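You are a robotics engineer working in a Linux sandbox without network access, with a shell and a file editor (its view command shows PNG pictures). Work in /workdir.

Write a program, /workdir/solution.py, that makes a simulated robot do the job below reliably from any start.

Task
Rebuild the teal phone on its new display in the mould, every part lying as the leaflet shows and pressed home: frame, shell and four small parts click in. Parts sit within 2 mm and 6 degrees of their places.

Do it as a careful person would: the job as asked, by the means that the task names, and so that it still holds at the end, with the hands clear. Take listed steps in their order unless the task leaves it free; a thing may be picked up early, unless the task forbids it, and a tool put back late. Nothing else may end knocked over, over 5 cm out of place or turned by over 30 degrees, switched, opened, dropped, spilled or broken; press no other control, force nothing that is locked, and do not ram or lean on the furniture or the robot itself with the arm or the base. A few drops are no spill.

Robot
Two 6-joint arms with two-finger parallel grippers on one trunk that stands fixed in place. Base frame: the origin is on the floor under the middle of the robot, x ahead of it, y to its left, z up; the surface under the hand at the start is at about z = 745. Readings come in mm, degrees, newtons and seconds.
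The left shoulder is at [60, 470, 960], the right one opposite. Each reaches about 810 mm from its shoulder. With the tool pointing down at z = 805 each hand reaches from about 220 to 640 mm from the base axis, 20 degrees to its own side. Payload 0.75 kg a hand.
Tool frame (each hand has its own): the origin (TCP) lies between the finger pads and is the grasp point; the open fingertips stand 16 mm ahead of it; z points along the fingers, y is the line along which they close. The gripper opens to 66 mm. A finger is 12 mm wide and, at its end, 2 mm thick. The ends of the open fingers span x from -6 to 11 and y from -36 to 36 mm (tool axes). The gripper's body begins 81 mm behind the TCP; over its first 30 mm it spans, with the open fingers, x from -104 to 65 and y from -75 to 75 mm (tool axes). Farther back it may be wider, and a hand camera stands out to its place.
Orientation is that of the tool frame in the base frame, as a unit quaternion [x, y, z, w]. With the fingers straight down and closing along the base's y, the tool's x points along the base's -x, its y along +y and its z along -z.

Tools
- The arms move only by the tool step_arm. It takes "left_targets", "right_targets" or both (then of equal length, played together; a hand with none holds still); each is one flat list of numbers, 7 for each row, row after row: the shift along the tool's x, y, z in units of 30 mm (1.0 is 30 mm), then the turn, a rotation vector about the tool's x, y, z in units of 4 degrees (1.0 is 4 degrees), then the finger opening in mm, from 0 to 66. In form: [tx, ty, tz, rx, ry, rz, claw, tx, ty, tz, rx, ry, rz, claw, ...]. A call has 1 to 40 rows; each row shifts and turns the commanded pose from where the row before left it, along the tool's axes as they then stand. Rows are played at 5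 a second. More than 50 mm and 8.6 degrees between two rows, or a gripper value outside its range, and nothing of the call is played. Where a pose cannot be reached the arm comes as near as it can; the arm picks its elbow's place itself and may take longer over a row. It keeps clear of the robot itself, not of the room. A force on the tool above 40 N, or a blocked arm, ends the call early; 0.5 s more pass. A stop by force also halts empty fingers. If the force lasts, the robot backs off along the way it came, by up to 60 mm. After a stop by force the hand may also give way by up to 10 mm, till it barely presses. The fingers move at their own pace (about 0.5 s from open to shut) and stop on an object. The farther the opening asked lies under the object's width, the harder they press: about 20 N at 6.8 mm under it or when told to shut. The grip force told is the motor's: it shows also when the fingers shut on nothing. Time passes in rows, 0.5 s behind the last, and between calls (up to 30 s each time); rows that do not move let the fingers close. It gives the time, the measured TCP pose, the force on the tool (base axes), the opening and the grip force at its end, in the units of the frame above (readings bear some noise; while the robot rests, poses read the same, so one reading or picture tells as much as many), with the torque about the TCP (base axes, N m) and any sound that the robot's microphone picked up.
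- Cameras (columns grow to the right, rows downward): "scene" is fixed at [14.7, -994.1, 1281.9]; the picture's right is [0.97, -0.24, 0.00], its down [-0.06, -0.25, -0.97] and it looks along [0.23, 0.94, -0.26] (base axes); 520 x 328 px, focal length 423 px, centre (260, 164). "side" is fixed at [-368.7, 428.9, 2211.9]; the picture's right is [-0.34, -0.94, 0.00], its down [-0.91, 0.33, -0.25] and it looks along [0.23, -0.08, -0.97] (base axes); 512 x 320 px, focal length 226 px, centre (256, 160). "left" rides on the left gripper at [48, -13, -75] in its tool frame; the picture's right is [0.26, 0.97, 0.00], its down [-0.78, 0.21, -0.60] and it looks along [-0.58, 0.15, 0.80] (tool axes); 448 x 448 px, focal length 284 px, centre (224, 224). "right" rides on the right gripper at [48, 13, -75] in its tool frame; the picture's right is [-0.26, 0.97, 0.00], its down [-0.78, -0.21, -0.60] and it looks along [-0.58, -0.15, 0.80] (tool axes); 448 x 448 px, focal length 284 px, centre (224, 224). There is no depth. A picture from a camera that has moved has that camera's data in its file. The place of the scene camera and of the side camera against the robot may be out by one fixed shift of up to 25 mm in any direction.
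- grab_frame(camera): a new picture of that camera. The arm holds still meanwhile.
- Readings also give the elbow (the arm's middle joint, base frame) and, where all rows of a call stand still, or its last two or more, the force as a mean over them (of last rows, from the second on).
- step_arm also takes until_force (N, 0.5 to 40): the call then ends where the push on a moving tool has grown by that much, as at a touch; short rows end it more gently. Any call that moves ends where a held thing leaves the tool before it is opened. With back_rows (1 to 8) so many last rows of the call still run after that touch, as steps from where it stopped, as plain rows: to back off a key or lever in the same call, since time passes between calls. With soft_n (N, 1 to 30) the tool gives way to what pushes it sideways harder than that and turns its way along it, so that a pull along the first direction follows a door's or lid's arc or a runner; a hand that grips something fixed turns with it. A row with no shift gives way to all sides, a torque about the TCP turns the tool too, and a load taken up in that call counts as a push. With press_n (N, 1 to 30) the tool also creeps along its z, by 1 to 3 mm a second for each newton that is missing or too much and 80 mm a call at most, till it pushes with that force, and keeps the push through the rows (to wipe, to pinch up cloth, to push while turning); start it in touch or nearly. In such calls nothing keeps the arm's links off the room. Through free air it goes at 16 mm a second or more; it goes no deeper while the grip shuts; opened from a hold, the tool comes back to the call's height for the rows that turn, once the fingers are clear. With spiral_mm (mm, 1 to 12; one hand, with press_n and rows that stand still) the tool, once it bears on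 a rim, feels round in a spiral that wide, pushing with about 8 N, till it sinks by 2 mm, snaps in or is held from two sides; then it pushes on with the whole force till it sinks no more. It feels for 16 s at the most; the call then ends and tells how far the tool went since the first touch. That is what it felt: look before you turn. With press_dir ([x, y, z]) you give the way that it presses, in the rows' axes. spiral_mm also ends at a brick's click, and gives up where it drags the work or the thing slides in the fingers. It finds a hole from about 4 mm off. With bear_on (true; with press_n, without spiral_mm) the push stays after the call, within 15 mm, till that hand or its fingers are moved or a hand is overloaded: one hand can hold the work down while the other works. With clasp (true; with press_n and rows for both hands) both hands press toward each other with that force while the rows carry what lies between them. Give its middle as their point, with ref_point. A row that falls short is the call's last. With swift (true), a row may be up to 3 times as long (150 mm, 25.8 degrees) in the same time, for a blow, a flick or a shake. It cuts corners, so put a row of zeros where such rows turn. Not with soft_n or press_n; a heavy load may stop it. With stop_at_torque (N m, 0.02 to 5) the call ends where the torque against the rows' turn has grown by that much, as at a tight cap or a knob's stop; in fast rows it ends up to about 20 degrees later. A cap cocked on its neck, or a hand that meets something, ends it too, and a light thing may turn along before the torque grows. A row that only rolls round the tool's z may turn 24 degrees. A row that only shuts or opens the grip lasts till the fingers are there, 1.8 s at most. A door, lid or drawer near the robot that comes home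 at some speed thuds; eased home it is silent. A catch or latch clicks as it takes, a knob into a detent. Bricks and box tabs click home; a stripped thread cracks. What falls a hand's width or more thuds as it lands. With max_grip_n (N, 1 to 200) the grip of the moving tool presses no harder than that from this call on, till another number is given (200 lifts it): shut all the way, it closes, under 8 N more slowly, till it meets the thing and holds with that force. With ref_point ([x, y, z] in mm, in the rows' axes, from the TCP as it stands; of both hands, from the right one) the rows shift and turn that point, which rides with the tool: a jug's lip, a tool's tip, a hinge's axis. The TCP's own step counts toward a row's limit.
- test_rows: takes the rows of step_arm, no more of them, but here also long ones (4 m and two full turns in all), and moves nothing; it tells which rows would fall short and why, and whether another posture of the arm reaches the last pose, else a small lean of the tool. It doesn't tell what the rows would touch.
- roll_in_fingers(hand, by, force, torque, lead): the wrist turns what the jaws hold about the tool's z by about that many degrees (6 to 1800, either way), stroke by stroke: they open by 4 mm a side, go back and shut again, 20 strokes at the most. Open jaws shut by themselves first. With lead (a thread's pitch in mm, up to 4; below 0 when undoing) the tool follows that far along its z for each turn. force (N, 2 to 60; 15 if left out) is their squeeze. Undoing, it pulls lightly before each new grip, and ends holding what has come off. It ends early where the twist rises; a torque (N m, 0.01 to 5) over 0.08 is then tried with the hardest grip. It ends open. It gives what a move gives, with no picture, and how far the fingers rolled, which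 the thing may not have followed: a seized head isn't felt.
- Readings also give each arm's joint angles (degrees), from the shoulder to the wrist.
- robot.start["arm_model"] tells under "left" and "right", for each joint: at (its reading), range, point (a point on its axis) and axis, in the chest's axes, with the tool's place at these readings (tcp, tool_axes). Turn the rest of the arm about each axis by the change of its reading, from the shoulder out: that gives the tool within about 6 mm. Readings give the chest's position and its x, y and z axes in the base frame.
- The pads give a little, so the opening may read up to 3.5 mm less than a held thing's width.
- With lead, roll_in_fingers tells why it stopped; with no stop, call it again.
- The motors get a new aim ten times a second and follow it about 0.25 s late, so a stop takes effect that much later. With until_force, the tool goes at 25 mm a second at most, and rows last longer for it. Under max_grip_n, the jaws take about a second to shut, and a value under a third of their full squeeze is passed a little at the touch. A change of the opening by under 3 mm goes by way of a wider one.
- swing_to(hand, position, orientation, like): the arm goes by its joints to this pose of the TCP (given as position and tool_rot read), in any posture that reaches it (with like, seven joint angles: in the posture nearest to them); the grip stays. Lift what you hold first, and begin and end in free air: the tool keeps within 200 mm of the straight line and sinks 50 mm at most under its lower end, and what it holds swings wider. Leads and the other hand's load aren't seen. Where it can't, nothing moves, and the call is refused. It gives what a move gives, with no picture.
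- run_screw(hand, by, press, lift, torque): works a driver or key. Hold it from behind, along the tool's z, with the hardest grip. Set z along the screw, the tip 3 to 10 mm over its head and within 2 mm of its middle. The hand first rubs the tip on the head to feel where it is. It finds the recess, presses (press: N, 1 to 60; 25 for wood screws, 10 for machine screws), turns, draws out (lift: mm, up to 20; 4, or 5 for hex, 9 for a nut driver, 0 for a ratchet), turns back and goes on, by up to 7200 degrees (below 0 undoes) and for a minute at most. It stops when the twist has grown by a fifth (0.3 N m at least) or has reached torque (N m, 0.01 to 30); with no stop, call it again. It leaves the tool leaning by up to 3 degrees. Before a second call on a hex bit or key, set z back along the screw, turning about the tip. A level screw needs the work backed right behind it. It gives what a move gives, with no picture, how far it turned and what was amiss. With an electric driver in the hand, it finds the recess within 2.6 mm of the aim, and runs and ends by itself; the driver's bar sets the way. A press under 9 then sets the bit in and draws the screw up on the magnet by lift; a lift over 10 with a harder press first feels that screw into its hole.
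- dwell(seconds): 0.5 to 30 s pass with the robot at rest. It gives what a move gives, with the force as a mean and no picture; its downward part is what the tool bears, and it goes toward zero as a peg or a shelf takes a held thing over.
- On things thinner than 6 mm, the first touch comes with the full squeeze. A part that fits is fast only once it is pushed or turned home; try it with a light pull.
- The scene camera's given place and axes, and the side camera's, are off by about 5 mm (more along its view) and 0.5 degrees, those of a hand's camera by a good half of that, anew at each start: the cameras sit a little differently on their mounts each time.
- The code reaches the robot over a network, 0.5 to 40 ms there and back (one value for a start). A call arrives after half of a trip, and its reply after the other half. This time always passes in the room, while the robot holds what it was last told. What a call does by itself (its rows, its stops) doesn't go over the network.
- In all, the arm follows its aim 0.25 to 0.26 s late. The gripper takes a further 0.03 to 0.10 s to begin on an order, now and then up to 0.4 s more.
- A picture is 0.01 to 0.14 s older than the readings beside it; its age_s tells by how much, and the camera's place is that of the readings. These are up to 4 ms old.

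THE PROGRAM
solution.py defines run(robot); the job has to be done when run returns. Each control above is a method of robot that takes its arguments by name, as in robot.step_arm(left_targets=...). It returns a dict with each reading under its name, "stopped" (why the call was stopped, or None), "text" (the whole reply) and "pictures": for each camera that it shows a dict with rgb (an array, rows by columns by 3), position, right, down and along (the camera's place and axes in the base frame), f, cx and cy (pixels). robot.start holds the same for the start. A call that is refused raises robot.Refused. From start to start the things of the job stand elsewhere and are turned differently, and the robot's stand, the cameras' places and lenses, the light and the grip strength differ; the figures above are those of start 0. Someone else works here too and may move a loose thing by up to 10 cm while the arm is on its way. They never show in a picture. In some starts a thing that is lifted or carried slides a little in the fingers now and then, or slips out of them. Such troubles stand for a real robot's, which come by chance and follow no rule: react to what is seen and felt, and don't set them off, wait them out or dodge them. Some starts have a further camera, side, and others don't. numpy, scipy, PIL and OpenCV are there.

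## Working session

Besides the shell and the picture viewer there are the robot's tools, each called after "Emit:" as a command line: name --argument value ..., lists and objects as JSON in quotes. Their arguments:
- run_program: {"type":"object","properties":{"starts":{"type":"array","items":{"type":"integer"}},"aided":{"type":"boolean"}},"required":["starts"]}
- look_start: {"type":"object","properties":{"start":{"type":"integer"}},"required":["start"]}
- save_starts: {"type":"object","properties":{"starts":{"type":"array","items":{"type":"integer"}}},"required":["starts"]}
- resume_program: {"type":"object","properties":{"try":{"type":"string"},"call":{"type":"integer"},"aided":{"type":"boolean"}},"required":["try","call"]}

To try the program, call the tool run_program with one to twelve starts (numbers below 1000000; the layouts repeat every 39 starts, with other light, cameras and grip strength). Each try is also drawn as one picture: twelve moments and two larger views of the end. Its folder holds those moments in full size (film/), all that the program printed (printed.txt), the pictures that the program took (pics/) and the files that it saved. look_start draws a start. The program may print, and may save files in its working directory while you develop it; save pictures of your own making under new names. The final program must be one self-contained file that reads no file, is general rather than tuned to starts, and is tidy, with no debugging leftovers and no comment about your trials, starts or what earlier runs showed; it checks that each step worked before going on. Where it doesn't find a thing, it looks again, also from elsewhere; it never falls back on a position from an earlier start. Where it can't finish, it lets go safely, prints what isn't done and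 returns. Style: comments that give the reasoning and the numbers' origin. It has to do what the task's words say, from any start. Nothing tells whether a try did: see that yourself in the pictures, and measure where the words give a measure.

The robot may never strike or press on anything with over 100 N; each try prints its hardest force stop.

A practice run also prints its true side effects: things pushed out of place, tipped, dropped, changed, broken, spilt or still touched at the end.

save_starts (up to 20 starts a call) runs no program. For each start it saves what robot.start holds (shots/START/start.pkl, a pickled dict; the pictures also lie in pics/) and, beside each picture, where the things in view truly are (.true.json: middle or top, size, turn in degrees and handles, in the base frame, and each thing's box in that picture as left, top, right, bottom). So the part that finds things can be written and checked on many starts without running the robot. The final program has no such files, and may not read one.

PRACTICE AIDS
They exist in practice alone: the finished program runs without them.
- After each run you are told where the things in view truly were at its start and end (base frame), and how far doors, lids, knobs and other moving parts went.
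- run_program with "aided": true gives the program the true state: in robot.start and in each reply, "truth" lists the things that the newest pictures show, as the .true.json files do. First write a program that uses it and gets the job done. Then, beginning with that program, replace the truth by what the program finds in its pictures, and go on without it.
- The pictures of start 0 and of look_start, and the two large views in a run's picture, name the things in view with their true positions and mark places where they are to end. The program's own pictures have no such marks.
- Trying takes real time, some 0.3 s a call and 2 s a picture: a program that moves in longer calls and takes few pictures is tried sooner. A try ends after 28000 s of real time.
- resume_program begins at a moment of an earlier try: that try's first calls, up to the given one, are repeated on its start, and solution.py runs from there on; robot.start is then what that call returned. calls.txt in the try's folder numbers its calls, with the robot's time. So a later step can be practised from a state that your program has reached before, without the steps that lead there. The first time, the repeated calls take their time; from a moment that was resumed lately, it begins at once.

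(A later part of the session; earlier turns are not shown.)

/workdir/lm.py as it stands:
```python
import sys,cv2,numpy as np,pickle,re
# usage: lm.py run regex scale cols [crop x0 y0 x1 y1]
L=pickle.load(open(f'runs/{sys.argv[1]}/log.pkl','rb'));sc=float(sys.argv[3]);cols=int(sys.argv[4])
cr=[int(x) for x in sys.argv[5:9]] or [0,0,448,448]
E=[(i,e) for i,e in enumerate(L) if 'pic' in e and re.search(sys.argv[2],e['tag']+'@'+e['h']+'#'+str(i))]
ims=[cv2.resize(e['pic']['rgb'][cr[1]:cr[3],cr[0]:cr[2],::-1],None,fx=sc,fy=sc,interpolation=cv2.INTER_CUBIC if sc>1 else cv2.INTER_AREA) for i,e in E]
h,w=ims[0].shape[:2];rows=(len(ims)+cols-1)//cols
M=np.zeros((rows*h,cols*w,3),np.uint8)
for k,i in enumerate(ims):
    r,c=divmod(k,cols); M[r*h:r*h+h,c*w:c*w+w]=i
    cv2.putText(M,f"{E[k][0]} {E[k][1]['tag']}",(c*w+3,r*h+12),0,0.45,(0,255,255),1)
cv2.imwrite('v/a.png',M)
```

Emit:
run_program --starts '[29,37]' --aided true

```text
start 29: the program ran to its end; ended at 132 s after 147 calls; force stops 0; side effects: none; picture: runs/009_start29/film.png
truly, at the start (base frame, mm): small display middle [343.0, 434.0, 759.0], turned -106.0 degrees; earpiece middle [393.0, -98.0, 760.0], turned -76.0 degrees; selfie camera middle [405.0, -143.0, 760.0], turned -76.0 degrees; vibration motor middle [382.0, -54.0, 760.0], turned -76.0 degrees; main board middle [513.0, -26.0, 759.0], turned -76.0 degrees; charging board middle [527.0, -80.0, 760.0], turned -76.0 degrees; headphone jack middle [418.0, -193.0, 760.0], turned -76.0 degrees; slim battery middle [545.0, -152.0, 760.0], turned -76.0 degrees; mid frame middle [429.0, 409.0, 760.0], turned -106.0 degrees; main camera middle [436.0, -40.0, 760.0], turned -76.0 degrees; shield lid middle [449.0, -90.0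, 759.0], turned -76.0 degrees; loudspeaker middle [462.0, -142.0, 760.0], turned -76.0 degrees; teal phone shell middle [516.0, 384.0, 762.0], turned -106.0 degrees; module rest middle [477.0, -110.0, 751.0], turned -76.0 degrees; display mould middle [510.0, 155.0, 758.0], turned -90.0 degrees; panel rest middle [429.0, 409.0, 751.0], turned -106.0 degrees
truly, at the end (base frame, mm): small display middle [343.0, 434.0, 759.0], turned -106.0 degrees; earpiece middle [393.0, -98.0, 760.0], turned -76.0 degrees; selfie camera middle [405.0, -143.0, 760.0], turned -76.0 degrees; vibration motor middle [382.0, -54.0, 760.0], turned -76.0 degrees; main board middle [513.0, -26.0, 759.0], turned -76.0 degrees; charging board middle [527.0, -80.0, 760.0], turned -76.0 degrees; headphone jack middle [418.0, -193.0, 760.0], turned -76.0 degrees; slim battery middle [545.0, -152.0, 760.0], turned -76.0 degrees; mid frame middle [429.0, 409.0, 760.0], turned -106.0 degrees; shield lid middle [449.0, -90.0, 759.0], turned -76.0 degrees; loudspeaker middle [462.0, -142.0, 760.0], turned -76.0 degrees; teal phone shell middle [516.0, 384.0, 762.0], turned -106.0 degrees; camera glass middle [475.0, -193.0, 759.0], turned -76.0 degrees; module rest middle [477.0, -110.0, 751.0], turned -76.0 degrees; panel rest middle [429.0, 409.0, 751.0], turned -106.0 degrees; display mould middle [510.0, 155.0, 758.0], turned -90.0 degrees
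no main_15 [535. -27. 809.]
no charge_15 [548. -81. 809.]
no main_105 [514.  -6. 809.]
no charge_105 [528. -60. 809.]
no main_-75 [514. -48. 809.]

start 37: the program ran to its end; ended at 131 s after 151 calls; force stops 0; side effects: none; picture: runs/009_start37/film.png
truly, at the start (base frame, mm): small display middle [379.0, 363.0, 759.0], turned -91.0 degrees; earpiece middle [375.0, -111.0, 760.0], turned -78.0 degrees; selfie camera middle [384.0, -156.0, 760.0], turned -78.0 degrees; vibration motor middle [365.0, -66.0, 760.0], turned -78.0 degrees; main board middle [497.0, -43.0, 759.0], turned -78.0 degrees; charging board middle [509.0, -98.0, 760.0], turned -78.0 degrees; headphone jack middle [395.0, -207.0, 760.0], turned -78.0 degrees; slim battery middle [525.0, -170.0, 760.0], turned -78.0 degrees; mid frame middle [469.0, 361.0, 760.0], turned -91.0 degrees; main camera middle [420.0, -54.0, 760.0], turned -78.0 degrees; shield lid middle [431.0, -105.0, 759.0], turned -78.0 degrees; loudspeaker middle [442.0, -158.0, 760.0], turned -78.0 degrees; teal phone shell middle [559.0, 359.0, 762.0], turned -91.0 degrees; camera glass middle [453.0, -208.0, 759.0], turned -78.0 degrees; panel rest middle [469.0, 361.0, 751.0], turned -91.0 degrees; module rest middle [458.0, -126.0, 751.0], turned -78.0 degrees
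truly, at the end (base frame, mm): small display middle [379.0, 363.0, 759.0], turned -91.0 degrees; earpiece middle [375.0, -111.0, 760.0], turned -78.0 degrees; selfie camera middle [384.0, -156.0, 760.0], turned -78.0 degrees; vibration motor middle [365.0, -66.0, 760.0], turned -78.0 degrees; main board middle [497.0, -43.0, 759.0], turned -78.0 degrees; charging board middle [509.0, -98.0, 760.0], turned -78.0 degrees; slim battery middle [525.0, -170.0, 760.0], turned -78.0 degrees; mid frame middle [469.0, 361.0, 760.0], turned -91.0 degrees; main camera middle [420.0, -54.0, 760.0], turned -78.0 degrees; shield lid middle [431.0, -105.0, 759.0], turned -78.0 degrees; loudspeaker middle [442.0, -158.0, 760.0], turned -78.0 degrees; teal phone shell middle [559.0, 359.0, 762.0], turned -91.0 degrees; camera glass middle [453.0, -208.0, 759.0], turned -78.0 degrees; module rest middle [458.0, -126.0, 751.0], turned -78.0 degrees; panel rest middle [469.0, 361.0, 751.0], turned -91.0 degrees; display mould middle [510.0, 105.0, 758.0], turned -90.0 degrees
no main_15 [519. -44. 809.]
no charge_15 [530. -99. 809.]
no main_105 [498. -23. 809.]
```

```bash
cd /workdir; ls runs | tail -2; cat > cr.py <<'E'
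import sys,cv2,numpy as np,pickle,re
# crop round the part: cr.py run regex
L=pickle.load(open(f'runs/{sys.argv[1]}/log.pkl','rb'))
E=[(i,e) for i,e in enumerate(L) if 'pic' in e and re.search(sys.argv[2],e['tag'])]
print([(i,e['tag']) for i,e in E])
E
python3 lm.py 009_start29 '^(edge|tray|vib|charge)' 0.7 6
```

```text
009_start29
009_start37
```

View /workdir/v/a.png

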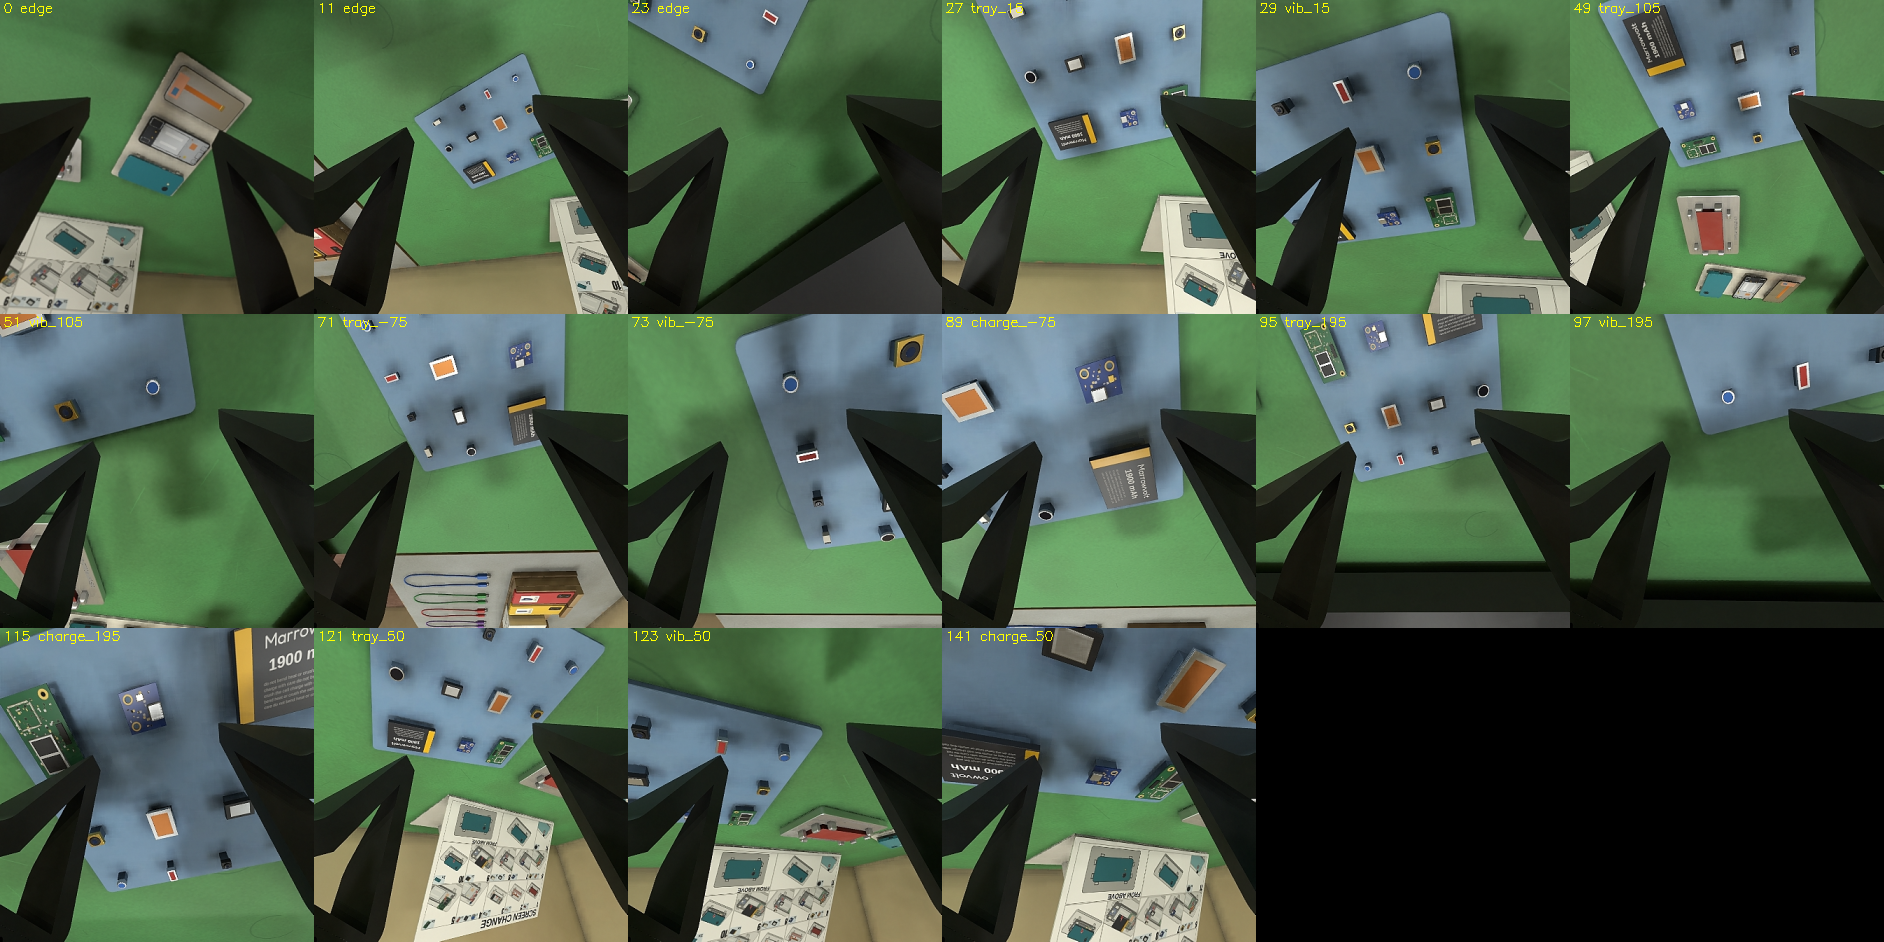

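```bash
mkdir -p /workdir/src; cd /workdir; cat > src/a_base.py <<'E'
import cv2
import numpy as np
from scipy.spatial.transform import Rotation

# ---------------------------------------------------------------- poses (4x4 matrices, mm and degrees)


def turn(vector):
    return Rotation.from_rotvec(vector, degrees=True).as_matrix()


def turn_of(matrix):
    return Rotation.from_matrix(matrix[:3, :3]).as_rotvec(degrees=True)


def pose(position=(0, 0, 0), axes=np.eye(3)):
    out = np.eye(4)
    out[:3, :3], out[:3, 3] = axes, position
    return out


def flat(x=0, y=0, z=0, yaw=0):
    return pose((x, y, z), turn((0, 0, yaw)))


def inv(p):
    return pose(-p[:3, :3].T @ p[:3, 3], p[:3, :3].T)


def carry(p, points):
    return np.asarray(points, float) @ p[:3, :3].T + p[:3, 3]


def twist(p):
    """A small pose as six numbers: shift and rotation vector."""
    return np.r_[p[:3, 3], turn_of(p)]


def untwist(six):
    return pose(six[:3], turn(six[3:]))


def yaw_of(p):
    return np.degrees(np.arctan2(p[1, 0], p[0, 0]))


def wrap(angle, period=360):
    return (angle + period / 2) % period - period / 2


norm = np.linalg.norm

E
cat > src/c_model.py <<'E'
# ---------------------------------------------------------------- shapes


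def outline(x, y, length, width, radius, spacing=None):
    """Points round a rounded rectangle, anticlockwise, with their outward normals.

    Without spacing these are the polygon's corners; with it, evenly spread samples of its edge."""
    radius = min(radius, length / 2, width / 2)
    half = np.array([length / 2 - radius, width / 2 - radius])
    corners = half * np.array([[1, 1], [-1, 1], [-1, -1], [1, -1], [1, 1]])
    points, normals = [], []
    for k in range(4):
        if spacing:
            arc = round(radius * np.pi / 2 / spacing + 0.2)
            side = round(norm(corners[k + 1] - corners[k]) / spacing)
            angles = k + (np.arange(arc) + 0.5) / max(arc, 1)
            steps = (np.arange(side) + 1) / (side + 1)
        else:
            angles, steps = k + np.linspace(0, 1, 6 if radius else 1), []
        for angle, step in [(a, 0) for a in angles] + [(k + 1, s) for s in steps]:
            normal = np.array([np.cos(angle * np.pi / 2), np.sin(angle * np.pi / 2)])
            points.append(corners[k] + step * (corners[k + 1] - corners[k]) + radius * normal)
            normals.append(normal)
    return np.reshape(points, (-1, 2)) + (x, y), np.reshape(normals, (-1, 2))


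def lifted(points, z):
    return np.c_[points, np.full(len(points), float(z))]


class Slab:
    """An upright block with a rounded-rectangle plan; with wall it is a rim round a pocket.

    edges names the edges that are crisp enough to measure on: t(op), f(oot), i(nner top), j (inner foot)."""

    def __init__(self, x, y, length, width, radius, z0, z1, top, side=None, wall=0, edges='t'):
        self.plan, self.z0, self.z1, self.wall, self.edges = (x, y, length, width, radius), z0, z1, wall, edges
        self.top, self.side = top, side or tuple(0.55 * c for c in top)
        inner = (x, y, length - 2 * wall, width - 2 * wall, max(radius - wall, 0.01 * radius))
        outer = outline(*self.plan)[0]
        self.lids, self.flanks = [lifted(outer, z1)], []
        rings = [outer]
        if wall:
            hole = outline(*inner)[0]
            rings.append(hole[::-1])
            self.lids = [lifted([outer[k - 1], outer[k], hole[k], hole[k - 1]], z1) for k in range(len(outer))]
        if z1 > z0:
            self.flanks = [np.r_[lifted([r[k - 1], r[k]], z0), lifted([r[k], r[k - 1]], z1)]
                           for r in rings for k in range(len(r))]
        spacing = np.clip((length + width) / 30, 1.2, 3)
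        samples = [np.zeros((0, 7))]
        for kind in edges:
            points, normals = outline(*(inner if kind in 'ij' else self.plan), spacing)
            normals = -normals if kind in 'ij' else normals
            foot = kind in 'fj'
            samples.append(np.c_[lifted(points, z0 if foot else z1), lifted(normals, 0), np.full(len(points), foot)])
        self.samples = np.concatenate(samples)

E
cat > src/e_vision.py <<'E'
# ---------------------------------------------------------------- seeing

FINE = 4  # shapes are drawn this many times finer than the picture


class View:
    """One picture with its camera's pose, and what the shapes would look like in it."""

    def __init__(self, picture, camera=None):
        self.image = np.sqrt(picture['rgb'].astype(np.float32) + 12)  # evens out shadow and glare
        self.focal, self.centre = picture['f'], np.array([picture['cx'], picture['cy']]) - 0.5
        axes = np.array([picture['right'], picture['down'], picture['along']]).T
        self.told = pose(picture['position'], Rotation.from_matrix(axes).as_matrix())
        self.camera = self.told if camera is None else camera
        self.size = np.array(self.image.shape[1::-1])
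        self.hidden = np.zeros(self.image.shape[:2], np.uint8)

    def pixels(self, points):
        """Pixel positions of points given in the camera's frame."""
        return points[..., :2] / np.maximum(points[..., 2:], 1) * self.focal + self.centre

    def project(self, points):
        return self.pixels(carry(inv(self.camera), points))

    def is_clear(self, pixels, margin=0):
        """Whether these pixels lie in the picture and not behind the fingers."""
        inside = np.all((pixels >= margin) & (pixels <= self.size - 1 - margin), -1)
        u, v = np.moveaxis(np.clip(np.rint(pixels), 0, self.size - 1).astype(int), -1, 0)
        return inside & (self.hidden[v, u] == 0)

    def draw(self, bodies, ground=GREEN, window=None):
        """Paint (shape, pose) pairs in order. Gives the colours, and which slab shows at each fine pixel."""
        low, high = window if window is not None else (np.zeros(2, int), self.size)
        shape = tuple((high - low)[::-1] * FINE)
        colours, owner = np.empty(shape + (3,), np.uint8), np.zeros(shape, np.int16)
        colours[:] = ground
        number = 0
        for slabs, place in bodies:
            to_camera = inv(self.camera) @ place
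            for slab in slabs:
                number += 1
                for faces, colour in ((slab.flanks, slab.side), (slab.lids, slab.top)):
                    if not len(faces):
                        continue
                    faces = carry(to_camera, faces)
                    fine = (self.pixels(faces) - low + 0.5) * FINE - 0.5
                    after = np.roll(fine, -1, 1)
                    facing = (fine[..., 0] * after[..., 1] - fine[..., 1] * after[..., 0]).sum(1) < 0
                    shown = (fine.max(1) > 0).all(1) & (fine.min(1) < shape[::-1]).all(1)
                    for polygon in np.rint(fine[facing & shown & (faces[..., 2].min(1) > 15)] * 16).astype(np.int32):
                        cv2.fillConvexPoly(colours, polygon, colour, shift=4)
                        cv2.fillConvexPoly(owner, polygon, number, shift=4)
        small = cv2.resize(colours, tuple(high - low), interpolation=cv2.INTER_AREA).astype(np.float32)
        return np.sqrt(cv2.GaussianBlur(small, (0, 0), 0.7) + 12), owner


def cross_sections(image, pixels, normals, offsets):
    """The image's colours along each normal, averaged over three lines side by side."""
    along = normals[:, ::-1] * (1, -1)
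    lines = pixels[:, None] + normals[:, None] * offsets[:, None]
    return sum(cv2.remap(image, (lines + k * along[:, None]).astype(np.float32), None, cv2.INTER_LINEAR,
                         borderMode=cv2.BORDER_REPLICATE) for k in (-1, 0, 1)) / 3


class Edges:
    """Points on the shapes' visible edges, each with how well the picture matches at shifts across it."""

    def __init__(self, view, bodies, wanted, reach, ground=GREEN):
        rows, number = [np.zeros((0, 9))], 0
        for index, (slabs, place) in enumerate(bodies):
            for slab in slabs:
                number += 1
                if index in wanted:
                    s = slab.samples
                    rows.append(np.c_[carry(place, s[:, :3]), s[:, 3:6] @ place[:3, :3].T, s[:, 6],
                                      np.tile((number, index), (len(s), 1))])
        rows = np.concatenate(rows)
        self.total = len(rows)
        points = carry(inv(view.camera), rows[:, :3])
        outward = rows[:, 3:6] @ view.camera[:3, :3]
        up = np.array([place[:3, 2] for _, place in bodies])[rows[:, 8].astype(int)] @ view.camera[:3, :3]
        pixels = view.pixels(points)
        normals = (view.pixels(points + np.cross(up, outward) * 0.1) - pixels)[:, ::-1] * (-1, 1)
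        normals /= norm(normals, axis=1, keepdims=True) + 1e-9
        keep = (points[:, 2] > 20) & ((rows[:, 6] == 0) | ((outward * points).sum(1) < 0))
        for offset in (-2.5, 0, 2.5):
            keep &= view.is_clear(pixels + offset * normals, 1)
        self.shifts = np.arange(-reach, reach + 0.25, 0.5)
        self.scores = np.zeros((0, len(self.shifts)))
        if keep.any():
            low = np.maximum(pixels[keep].min(0).astype(int) - 8, 0)
            drawn, owner = view.draw(bodies, ground, (low, np.minimum(pixels[keep].max(0).astype(int) + 9, view.size)))
            u, v = np.rint((pixels[keep] - low + 0.5) * FINE - 0.5).astype(int).T
            model = cross_sections(drawn, pixels[keep] - low, normals[keep], np.arange(-6, 7) / 2)
            model -= model.mean(1, keepdims=True)
            contrast = norm(model, axis=(1, 2))
            # An edge counts if nothing drawn later covers it and it stands out from what lies behind.
            shows = (cv2.dilate(owner, np.ones((5, 5)))[v, u] == rows[keep, 7]) & (contrast > 2)
            keep[keep] = shows
        self.points, self.pixels, self.normals = rows[keep, :3], pixels[keep], normals[keep]
        self.slab, self.body, self.rows = rows[keep, 7].astype(int), rows[keep, 8].astype(int), rows[keep]
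        if keep.any():
            model, contrast = model[shows], contrast[shows, None]
            seen = cross_sections(view.image, self.pixels, self.normals, np.arange(-reach - 3, reach + 3.25, 0.5))
            seen = np.lib.stride_tricks.sliding_window_view(seen, 13, axis=1)
            seen = seen - seen.mean(3, keepdims=True)
            # Normalised correlation, damped where the picture is much fainter than the model.
            spread = np.sqrt((seen ** 2).sum((2, 3)) + 0.5 + (0.2 * contrast) ** 2)
            self.scores = np.einsum('nsck,nkc->ns', seen, model) / contrast / spread

    def match(self, expected, width):
        """For each point the best matching shift near the expected one, and a weight for it."""
        s = self.scores
        peaks = (s[:, 1:-1] >= s[:, :-2]) & (s[:, 1:-1] >= s[:, 2:])
        merit = np.clip(s[:, 1:-1] - 0.4, 0, 1) ** 2 * peaks
        best = np.argmax(merit / (1 + ((self.shifts[1:-1] - expected[:, None]) / width) ** 2), 1)
        left, top, right = (s[np.arange(len(s)), best + k] for k in range(3))
        found = self.shifts[best + 1] + 0.25 * (right - left) / np.maximum(2 * top - left - right, 1e-6)
        found += 0.5 / FINE  # filled polygons come out half a fine pixel too large
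        weight = merit[np.arange(len(s)), best] / 0.25 / (1 + ((found - expected) / width) ** 2) ** 2
        return np.where(weight > 0, found, expected), np.minimum(weight, 1)

    def slopes(self, view, pivot):
        """How far each point moves across its edge as its body shifts and turns in the pivot's frame."""
        to_camera = inv(view.camera) @ pivot
        local = carry(inv(pivot), self.points)
        points = carry(to_camera, local)
        pull = np.c_[self.normals, -(self.normals * points[:, :2]).sum(1) / points[:, 2]] * view.focal / points[:, 2:]
        pull = pull @ to_camera[:3, :3]
        return np.c_[pull, np.cross(local, pull) * np.pi / 180]


def align(view, bodies, wanted, pivot, leeway, reaches, ground=GREEN):
    """Find the motion of the wanted bodies, as one, that brings their edges onto the picture's.

    leeway: how far they may plausibly shift along and turn about the pivot's axes. reaches: pixels
    searched in each pass. Gives the motion, the share of the edge points that agree with it, their
    number, and the doubt that is left on the six freedoms."""
    prior = np.diag(1 / np.square(leeway))
    motion, share, count, doubt = np.eye(4), 0.0, 0, np.array(leeway, float)
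    for reach in reaches:
        moved = [(slabs, motion @ place if k in wanted else place) for k, (slabs, place) in enumerate(bodies)]
        edges = Edges(view, moved, wanted, reach, ground)
        if len(edges.points) < 4:
            return motion, 0.0, 0, doubt
        slopes, so_far, step = edges.slopes(view, motion @ pivot), twist(inv(pivot) @ motion @ pivot), np.zeros(6)
        for width in np.geomspace(reach, 0.7, 8):
            found, weight = edges.match(slopes @ step, width)
            weighted = slopes.T * weight / max(0.6, width / 2) ** 2  # edges are good to about 0.6 px
            information = weighted @ slopes + prior
            step = np.linalg.solve(information, weighted @ found - prior @ so_far)
        motion = motion @ pivot @ untwist(step) @ inv(pivot)
        agree = weight > 0.15
        share, count, doubt = agree.mean(), agree.sum(), np.sqrt(np.diag(np.linalg.inv(information)))
    return motion, share, count, doubt


def from_above(view, plane, half, scale):
    """The picture laid onto a plane: a square map of this half width (mm) at scale mm a pixel."""
    ticks = np.arange(-round(half / scale), round(half / scale) + 1) * scale
    grid = np.stack(np.meshgrid(ticks, -ticks) + (np.zeros((len(ticks),) * 2),), -1)
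    points = carry(inv(view.camera) @ plane, grid)
    pixels = view.pixels(points)
    coarser = scale * view.focal / norm(plane[:3, 3] - view.camera[:3, 3])
    image = cv2.GaussianBlur(view.image, (0, 0), coarser / 2) if coarser > 1.2 else view.image
    return cv2.remap(image, pixels.astype(np.float32), None, cv2.INTER_LINEAR), \
        view.is_clear(pixels) & (points[..., 2] > 20)


def search(view, bodies, centre, height, size, half, yaws, scale, ground=GREEN):
    """Slide and turn a drawing of the bodies (posed about their own origin) over the picture.

    They are sought within half of centre, their main face lying height above it; size is the radius
    that the drawing covers. Gives the best pose and its correlation."""
    plane = flat(*centre[:2], centre[2] + height)
    seen, clear = from_above(view, plane, half + size, scale)
    backdrop = np.sqrt(np.array(ground, np.float32) + 12)
    seen = (seen - backdrop) * clear[..., None]
    n = 2 * round(size / scale) + 1
    above = View(dict(rgb=np.zeros((n, n, 3)), f=1e5 / scale, cx=n / 2, cy=n / 2, position=(0, 0, 1e5),
                      right=(1, 0, 0), down=(0, -1, 0), along=(0, 0, -1)))
    drawing = above.draw(bodies, ground)[0] - backdrop
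    best = (-1, None)
    for yaw in yaws:
        turned = cv2.warpAffine(drawing, cv2.getRotationMatrix2D(((n - 1) / 2,) * 2, float(yaw), 1), (n, n))
        turned -= turned.mean((0, 1))
        region = cv2.dilate((np.abs(turned - turned[0, 0]).sum(2) > 0.3).astype(np.float32), np.ones((9, 9)))
        score = masked_correlation(seen, clear.astype(np.float32), turned, region)
        row, column = np.unravel_index(np.argmax(score), score.shape)
        if score[row, column] > best[0]:
            middle = (len(score) - 1) / 2
            best = score[row, column], flat(centre[0] + (column - middle) * scale,
                                            centre[1] - (row - middle) * scale, centre[2], yaw)
    return best[1], best[0]


def masked_correlation(seen, clear, drawing, region):
    """Normalised correlation over the pixels that are both in the drawing's region and in clear view."""
    def slide(a, b):
        return cv2.matchTemplate(np.ascontiguousarray(a, np.float32), np.ascontiguousarray(b, np.float32), cv2.TM_CCORR)

    drawing = drawing * region[..., None]
    count = slide(clear, region) + 1
    product, seen_power = slide(seen, drawing), slide((seen ** 2).sum(2), region)
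    drawn_power = slide(clear, (drawing ** 2).sum(2))
    for k in range(3):
        seen_sum, drawn_sum = slide(seen[..., k], region), slide(clear, drawing[..., k])
        product -= seen_sum * drawn_sum / count
        seen_power -= seen_sum ** 2 / count
        drawn_power -= drawn_sum ** 2 / count
    drawn_power = np.maximum(drawn_power, 0) + 1
    score = product / np.sqrt((np.maximum(seen_power, 0) + 0.1 * drawn_power) * drawn_power)
    return score * np.minimum(count / region.sum() / 0.7, 1)  # mostly hidden matches count less

E
cat > src/d_things.py <<'E'
GREEN, BLUE, BEIGE = (66, 115, 64), (88, 120, 150), (170, 163, 145)
METAL, GREY, DARK, BLACK = (185, 185, 185), (140, 143, 150), (55, 55, 60), (22, 22, 22)
RED, ORANGE, YELLOW, GOLD, TEAL = (135, 48, 42), (185, 105, 50), (185, 150, 35), (170, 135, 50), (38, 100, 115)
BOARD, NAVY = (35, 85, 45), (35, 45, 115)
SHAPES = dict(
    display=[Slab(0, 0, 128, 59, 7, 0, 2, BLACK, BLACK, edges='tf'), Slab(0, 0, 126, 57, 6, 2, 2, METAL)],
    frame=[Slab(0, 0, 128, 59, 7, 0, 2, BLACK, BLACK, edges='tf'), Slab(0, 0, 122, 53, 4, 2, 2, GREY), Slab(50, 0, 22, 53, 0, 2, 2, DARK)],
    shell=[Slab(0, 0, 128, 59, 7, 0, 6, TEAL, edges='tf')],
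    vib=[Slab(0, 0, 9, 9, 4.5, 0, 4, METAL), Slab(0, 0, 7, 7, 3.5, 4, 4, (45, 80, 150))],
    ear=[Slab(0, 0, 7, 14, 0, 0, 4, METAL), Slab(0, 0, 4.4, 11, 0, 4, 4, RED)],
    selfie=[Slab(0, 0, 8, 8, 0, 0, 4, DARK)],
    jack=[Slab(0, 0, 14, 7, 0, 0, 4, METAL)],
    cam=[Slab(0, 0, 11, 11, 0, 0, 3, GOLD), Slab(0, 0, 9, 9, 4.5, 3, 4, BLACK)],
    shield=[Slab(0, 0, 17, 25, 0, 0, 2, METAL), Slab(0, 0, 12, 19, 0, 2, 2, ORANGE)],
    speaker=[Slab(0, 0, 19, 13, 0, 0, 4, DARK), Slab(0, 0, 13, 9, 0, 4, 4, METAL)],
    glass=[Slab(0, 0, 13, 13, 6.5, 0, 3, METAL), Slab(0, 0, 10, 10, 5, 3, 3, BLACK)],
    main=[Slab(0, 0, 28, 50, 0, 0, 1, BOARD)],
    charge=[Slab(0, 0, 20, 22, 0, 0, 1, NAVY)],
    batt=[Slab(0, 0, 53, 43, 0, 0, 5, DARK), Slab(-23, 0, 7, 43, 0, 5, 5, YELLOW)],
    modules=[Slab(0, 0, 206, 204, 6, 0, 3, BLUE, edges='tf')],
    panels=[Slab(0, 0, 150, 262, 6, 0, 3, BEIGE, edges='tf')],
    mould=[Slab(0, 0, 176, 106, 6, 0, 10, METAL, edges='t'), Slab(0, 0, 122, 44, 0, 10, 18, RED)],
)
E
cat > dev.py <<'E'
import pickle,json,sys,time,glob,os
for f in ['a_base','c_model','d_things','e_vision']: exec(open(f'/workdir/src/{f}.py').read())
PL={'vib':(-78,-78),'ear':(-32,-78),'selfie':(14,-78),'jack':(66,-78),'glass':(80,-22),'speaker':(28,-22),'shield':(-26,-22),'cam':(-78,-22),'main':(-72,56),'charge':(-16,56),'batt':(58,56)}
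PP={'display':(0,-90),'frame':(0,0),'shell':(0,90)}
def group(n):
    if n=='mould': return [(SHAPES[n],np.eye(4))]
    return [(SHAPES[n],np.eye(4))]+[(SHAPES[k],flat(*xy,13)) for k,xy in (PL if n=='modules' else PP).items()]
def rough_hide(v,h):
    P=np.array([[[0,135],[140,128],[140,168],[10,448],[0,448]],[[312,172],[292,204],[335,448],[448,448],[448,240]]])
    if h=='right':P[...,0]=447-P[...,0]
    cv2.fillPoly(v.hidden,[P[0]],1);cv2.fillPoly(v.hidden,[P[1]],1);v.hidden=cv2.dilate(v.hidden,np.ones((9,9)))
def rgb(im): return np.clip(im**2-12,0,255).astype(np.uint8)[...,::-1].copy()
def overlay(v,bodies,wanted=None,sc=2,ground=GREEN):
    im=cv2.resize(rgb(v.image),None,fx=sc,fy=sc,interpolation=cv2.INTER_CUBIC)
    e=Edges(v,bodies,range(len(bodies)) if wanted is None else wanted,2,ground)
    if len(e.points):
        f,w=e.match(np.zeros(len(e.points)),.7)
        for p,k in zip(e.pixels,w):
            cv2.circle(im,tuple(np.rint(((p+.5)*sc-.5)*16).astype(int)),12,(0,255,0) if k>.15 else (0,0,255),-1,cv2.LINE_AA,4)
    return im
def mont(ims,cols,out='/workdir/v/a.png'):
    h=max(i.shape[0] for i in ims);w=max(i.shape[1] for i in ims)
    M=np.zeros(((len(ims)+cols-1)//cols*h,cols*w,3),np.uint8)
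    for k,i in enumerate(ims):
        r,c=divmod(k,cols);M[r*h:r*h+i.shape[0],c*w:c*w+i.shape[1]]=i
    cv2.imwrite(out,M)
def label(im,t): cv2.putText(im,t,(3,13),0,.45,(0,255,255),1);return im
np.set_printoptions(suppress=True,precision=2,linewidth=160)
E
cat > reg.py <<'E'
# register all close pictures to their station; save camera poses in the station frame
from dev import *
ST={'009_start29':{'modules':flat(477,-110,745,-76)},'009_start37':{'modules':flat(458,-126,745,-78)},'005_start12':{'panels':flat(475,368,745,-68),'mould':flat(510,105,745,-90)}}
out=[];ims=[]
for run,S in ST.items():
    L=pickle.load(open(f'runs/{run}/log.pkl','rb'))
    for i,e in enumerate(L):
        t=e.get('tag','')
        if not t or t[:4] in('fing','edge','leaf'):continue
        if run[:3]=='005':
            if e['h']=='right':continue
            n='mould' if t.startswith('mould') else 'panels'
        else:n='modules'
        v=View(e['pic']);rough_hide(v,e['h']);G=group(n);P=S[n]
        # coarse: shift search on the edges score
        t0=time.time()
        tip=pose(e['p']+e['R'][:,2]*16)
        best=None
        for dx in(-8,0,8):
          for dy in (-8,0,8):
            v.camera=flat(dx,dy)@v.told
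            B=[(s,P@p) for s,p in G]
            m,sh,c,d=align(v,B,range(len(B)),tip,[8,8,8,4,4,4],[14,8,4])
            if best is None or c*sh>best[0]:best=(c*sh,inv(m)@v.camera)
            if sh>.75:break
          if sh>.75:break
        v.camera=best[1]
        m,sh,c,d=align(v,B,range(len(B)),tip,[8,8,8,4,4,4],[4,2]);v.camera=inv(m)@v.camera
        E=inv(tip)@v.camera@inv(v.told)@tip
        print(run[-2:],i,t,f'{sh:.2f}',c,twist(E).round(1),f'{time.time()-t0:.1f}')
        out.append(dict(run=run,i=i,tag=t,n=n,h=e['h'],pic=e['pic'],cam=inv(P)@v.camera,P=P,share=sh,q=e['q'],p=e['p'],R=e['R']))
pickle.dump(out,open('reg.pkl','wb'))
E
time python3 reg.py > reg.txt; awk 'NR%4==0' reg.txt
```

```text
29 33 selfie_15 0.71 387 [-0.3  1.3  3.8 -0.9 -0.2 -1.2] 2.7
29 41 shield_15 0.75 384 [ 0.3  1.   2.4 -1.2 -0.6 -1.8] 2.4
29 51 vib_105 0.77 152 [ 1.1  1.1  3.9 -1.  -0.2 -1.2] 0.7
29 59 glass_105 0.59 402 [-0.4  0.4  2.7 -1.2 -1.  -1.4] 3.0
29 67 batt_105 0.69 250 [-0.5 -0.3  3.3 -1.4 -0.9 -1.8] 2.1
29 77 selfie_-75 0.77 114 [-0.   1.3  1.9 -1.3 -2.  -0.8] 1.2
29 85 shield_-75 0.66 315 [-0.1  1.   2.6 -0.8 -1.4 -1.5] 2.4
29 95 tray_195 0.78 561 [ 0.2  0.5  2.9 -1.1 -0.9 -1.8] 0.3
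29 103 jack_195 0.87 123 [-0.9  1.8  3.2 -0.6 -1.5 -1.1] 0.7
29 111 cam_195 0.68 191 [ 0.2  0.9  3.6  0.1 -1.1 -1.6] 1.2
29 121 tray_50 0.81 649 [-2.   1.8  2.2 -0.8  0.2 -0.9] 0.2
29 129 jack_50 0.54 360 [-5.8  1.5  3.2 -0.6  0.1 -0.6] 1.8
29 137 cam_50 0.65 245 [-3.2  2.3  3.  -1.5 -0.4 -0.8] 1.8
37 27 tray_15 0.82 544 [ 1.  -1.3  2.4  1.   2.5 -1.3] 0.2
37 35 jack_15 0.86 333 [-0.1 -1.8  3.8  1.7  2.2 -2.5] 0.2
37 43 cam_15 0.75 307 [ 2.5 -2.7  2.9  0.8  3.  -1.7] 0.4
37 53 ear_105 0.70 209 [-1.1 -5.9  3.4 -0.5  2.8 -2.4] 1.0
37 61 speaker_105 0.68 313 [-2.2 -5.4  2.7  0.7  2.1 -2.1] 1.3
37 69 batt_105 0.65 222 [-2.2 -4.3  3.9  0.9  2.3 -1.7] 1.8
37 79 selfie_-75 0.78 121 [ 3.2 -5.   2.6 -0.1  1.2 -2.5] 0.6
37 87 shield_-75 0.65 300 [ 4.2 -5.5  2.2  0.7  2.2 -2.3] 1.3
37 95 batt_-75 0.72 107 [ 3.5 -3.3  4.5 -0.1  1.4 -1.6] 0.8
37 105 selfie_195 0.85 174 [  0.7 -10.9   1.5   0.7   1.6  -2.9] 0.4
37 113 shield_195 0.71 288 [  1.4 -10.4   1.1  -0.1   2.2  -2.3] 1.3
37 121 batt_195 0.74 332 [ 0.5 -8.8  2.8  0.5  2.  -2.2] 0.3
37 131 selfie_50 0.57 378 [ 0.6 -6.   1.5  0.1  1.7 -3. ] 1.3
37 139 shield_50 0.63 359 [ 1.5 -7.   1.9  0.1  2.6 -2.8] 1.6
37 147 batt_50 0.73 268 [ 0.6 -4.6  3.6  0.7  1.9 -1.9] 1.2
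12 31 disp_40 0.66 392 [-1.8  0.5  5.2 -0.4  0.9  2.9] 2.0
12 39 frame_40 0.59 208 [-1.8  1.1  4.5 -0.5  0.9  2.9] 1.6
12 47 shell_40 0.72 116 [-2.1  1.4  3.4 -0.5  0.6  2.8] 1.1
12 55 frame_o-45_45 0.66 162 [-0.9 -1.1 -0.6  2.1 -4.3  3.6] 1.4
12 63 frame_o90_45 0.63 343 [-2.7 -2.2  4.7 -0.1 -1.4  2.6] 1.6
12 72 mould15_-55 0.81 127 [-2.8  2.4 -2.  -0.4 -0.4  2.2] 0.2
12 80 mould-90_55 0.86 200 [-0.1 -0.6  0.5  0.1  0.4  2.5] 0.5
real	2m43.352s
user	2m40.524s
sys	0m4.717s
```

```bash
cd /workdir; cat > ortho.py <<'E'
from dev import *
REG=pickle.load(open('reg.pkl','rb'))
def ortho(r,x,y,z,hx,hy,sc):
    v=View(r['pic'],r['cam']);rough_hide(v,r['h'])
    X,Y=np.meshgrid(np.arange(-hx*sc,hx*sc+1)/sc+x,-np.arange(-hy*sc,hy*sc+1)/sc+y)
    px=v.project(np.stack([X,Y,X*0+z],-1))
    im=cv2.remap(r['pic']['rgb'][...,::-1].copy(),px.astype(np.float32),None,cv2.INTER_CUBIC)
    return im,v.is_clear(px)
def ticks(im,hx,hy,sc,st=5,x0=0,y0=0):
    for x in range(int(np.ceil(x0-hx)),int(x0+hx)+1):
        u=int((x-x0+hx)*sc);cv2.line(im,(u,im.shape[0]-(8 if x%st==0 else 3)),(u,im.shape[0]),(0,255,255))
        if x%st==0:cv2.putText(im,str(x),(u-7,im.shape[0]-10),0,.35,(0,255,255))
    for y in range(int(np.ceil(y0-hy)),int(y0+hy)+1):
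        u=int((hy-y+y0)*sc);cv2.line(im,(0,u),(8 if y%st==0 else 3,u),(0,255,255))
        if y%st==0:cv2.putText(im,str(y),(9,u+4),0,.35,(0,255,255))
    for x in range(-100,101,st):
        for y in range(-100,101,st):cv2.circle(im,(int((x-x0+hx)*sc),int((hy-y+y0)*sc)),1,(255,0,255),-1)
    return im
def best(n,x,y,z,hx,hy,k,steep=True):
    c=[]
    for r in REG:
        if r['n']!=n:continue
        d=r['cam'][:3,3]-[x,y,z];v=View(r['pic'],r['cam']);rough_hide(v,r['h'])
        if not v.is_clear(v.project([[x+a*hx*.8,y+b*hy*.8,z] for a in(-1,0,1) for b in(-1,0,1)])).all():continue
        c.append((norm(d)*(norm(d)/d[2])**(2 if steep else -.7),r))
    return [r for _,r in sorted(c,key=lambda a:a[0])[:k]]
if __name__=='__main__':
    ims=[]
    for n,z,h in [('vib',4,8),('ear',4,10),('selfie',4,8),('jack',4,10),('cam',3,9),('glass',3,9),('speaker',4,13),('shield',2,15),('charge',1,14)]:
        x,y=PL[n];sc=150/h
        for r in best('modules',x,y,13+z,h,h,1)+best('modules',x,y,13+z,h,h,2,False):
            d=r['cam'][:3,3]-[x,y,13+z]
            ims.append(label(ticks(ortho(r,x,y,13+z,h,h,sc)[0],h,h,sc),f'{n} z{z} {(d[:2]/d[2]).round(2)}'))
    mont(ims,6)
E
python3 ortho.py
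```

```text
(no output)
```

View /workdir/v/a.png

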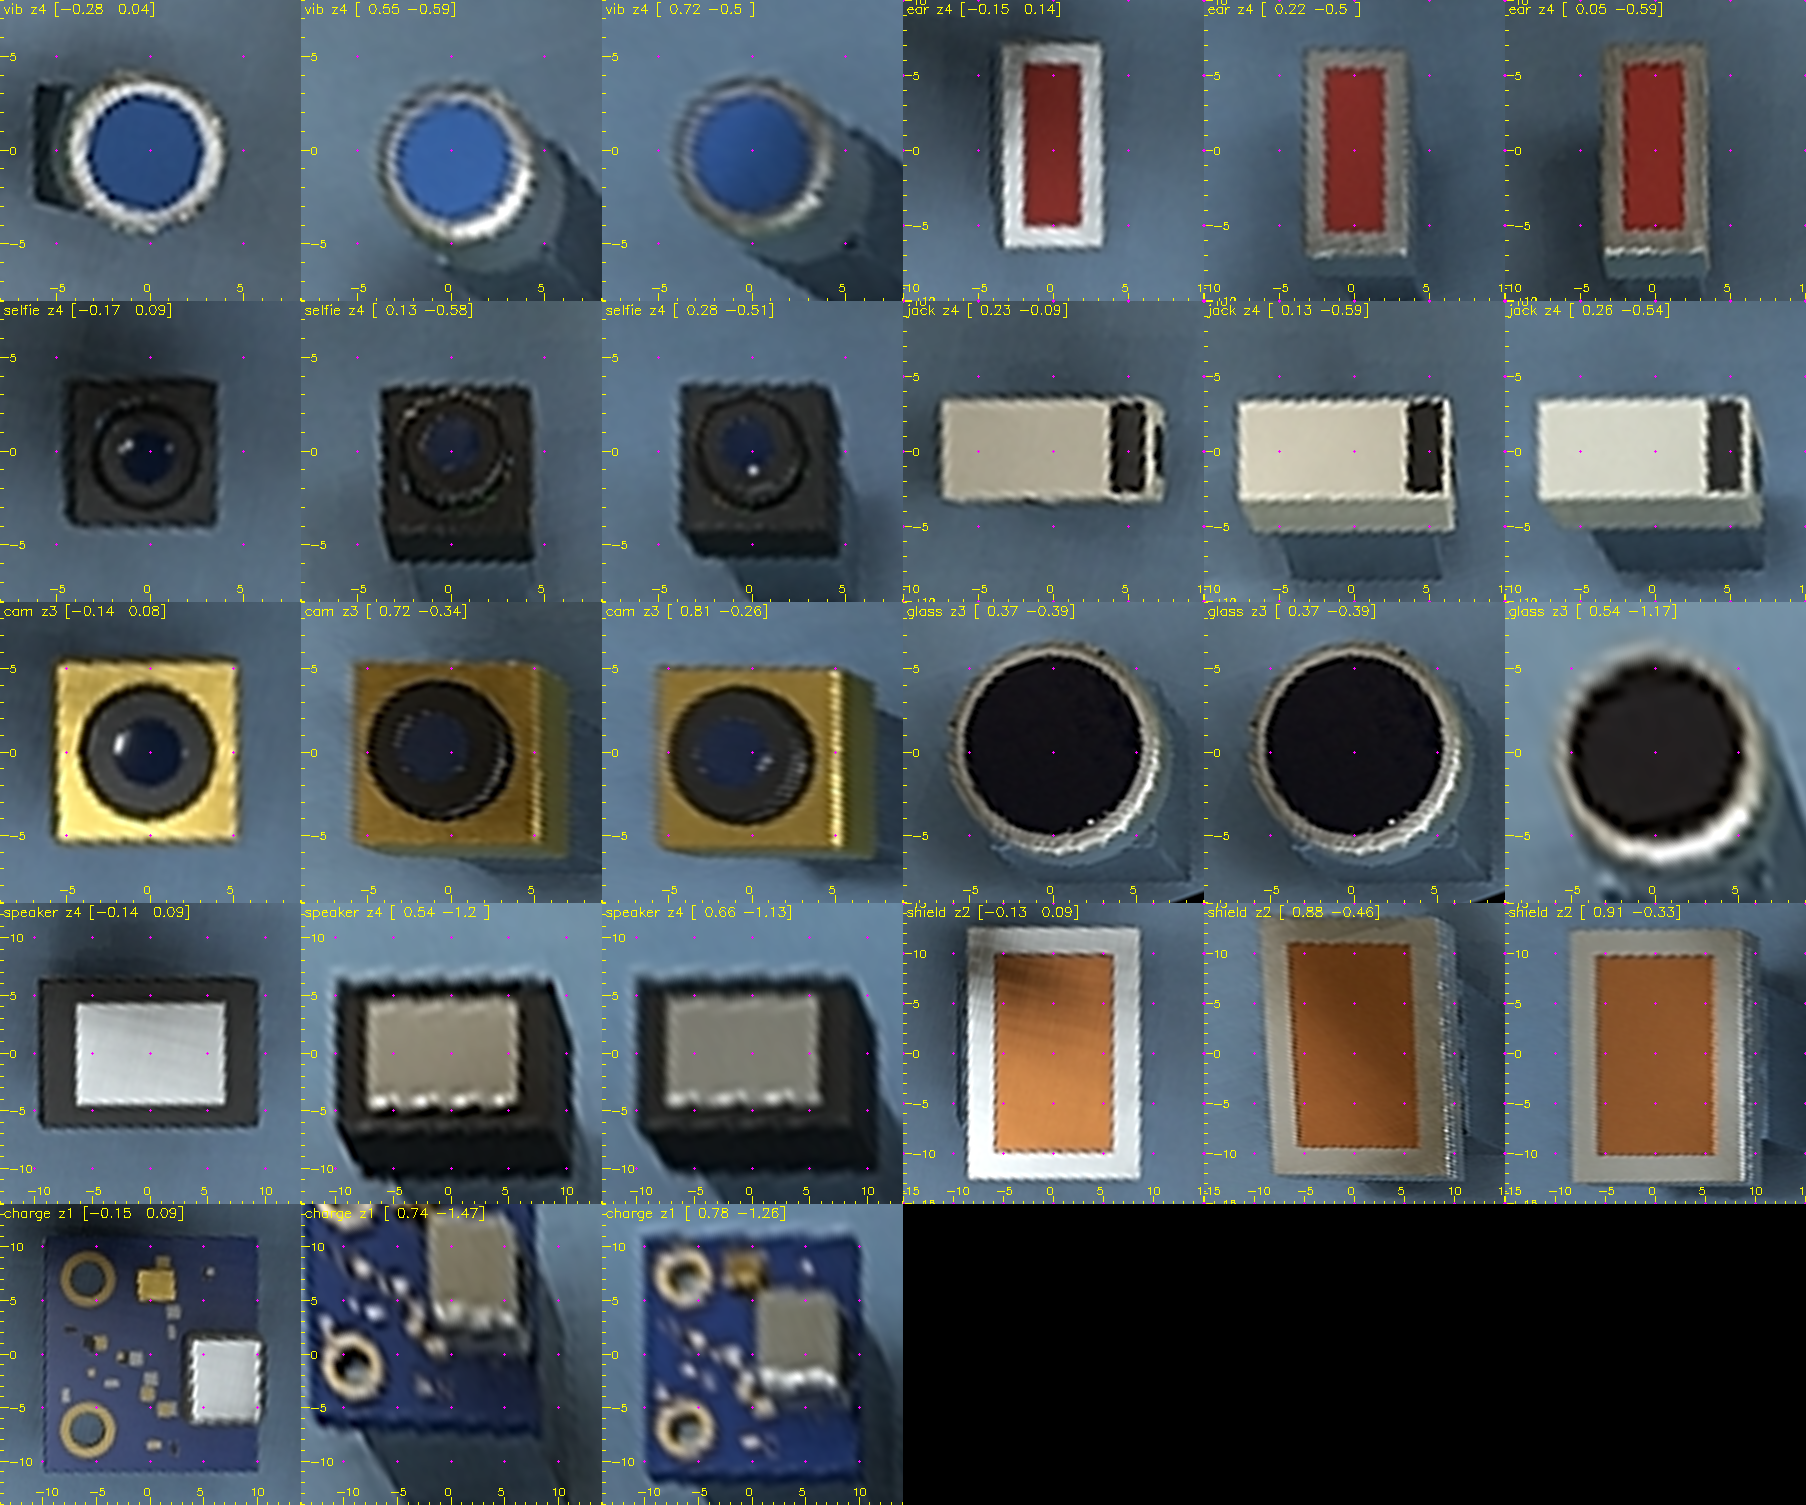

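```bash
cd /workdir; cat > o2.py <<'E'
from ortho import *
def blend(n,x,y,z,hx,hy,sc,pw=14):
    acc=0;W=1e-30
    X,Y=np.meshgrid(np.arange(-hx*sc,hx*sc+1)/sc+x,-np.arange(-hy*sc,hy*sc+1)/sc+y)
    for r in REG:
        if r['n']!=n or r['share']<.58 or r['i']==55:continue
        im,ok=ortho(r,x,y,z,hx,hy,sc);c=r['cam'][:3,3]
        d=np.sqrt((X-c[0])**2+(Y-c[1])**2+(z-c[2])**2)
        w=ok*(100/d*((c[2]-z)/d)**2)**pw
        acc=acc+im*w[...,None];W=W+w
    return (acc/W[...,None]).astype(np.uint8)
if __name__=='__main__':
  a=ticks(blend('panels',0,0,15,70,34,12),70,34,12)
  b=ticks(blend('modules',-72,56,14,17,28,14),17,28,14)
  c=ticks(blend('modules',58,56,18,30,25,8),30,25,8)
  d=ticks(blend('panels',0,-90,15,70,34,5),70,34,5,10)
  e=ticks(blend('panels',0,90,19,70,36,5),70,36,5,10)
  M=np.zeros((820+790,1700,3),np.uint8)
  for im,(u,v) in ((a,(0,0)),(b,(0,820)),(c,(490,820)),(d,(990,820)),(e,(990,1200))):M[v:v+im.shape[0],u:u+im.shape[1]]=im
  cv2.imwrite('v/a.png',M)
E
python3 o2.py
```

```text
(no output)
```

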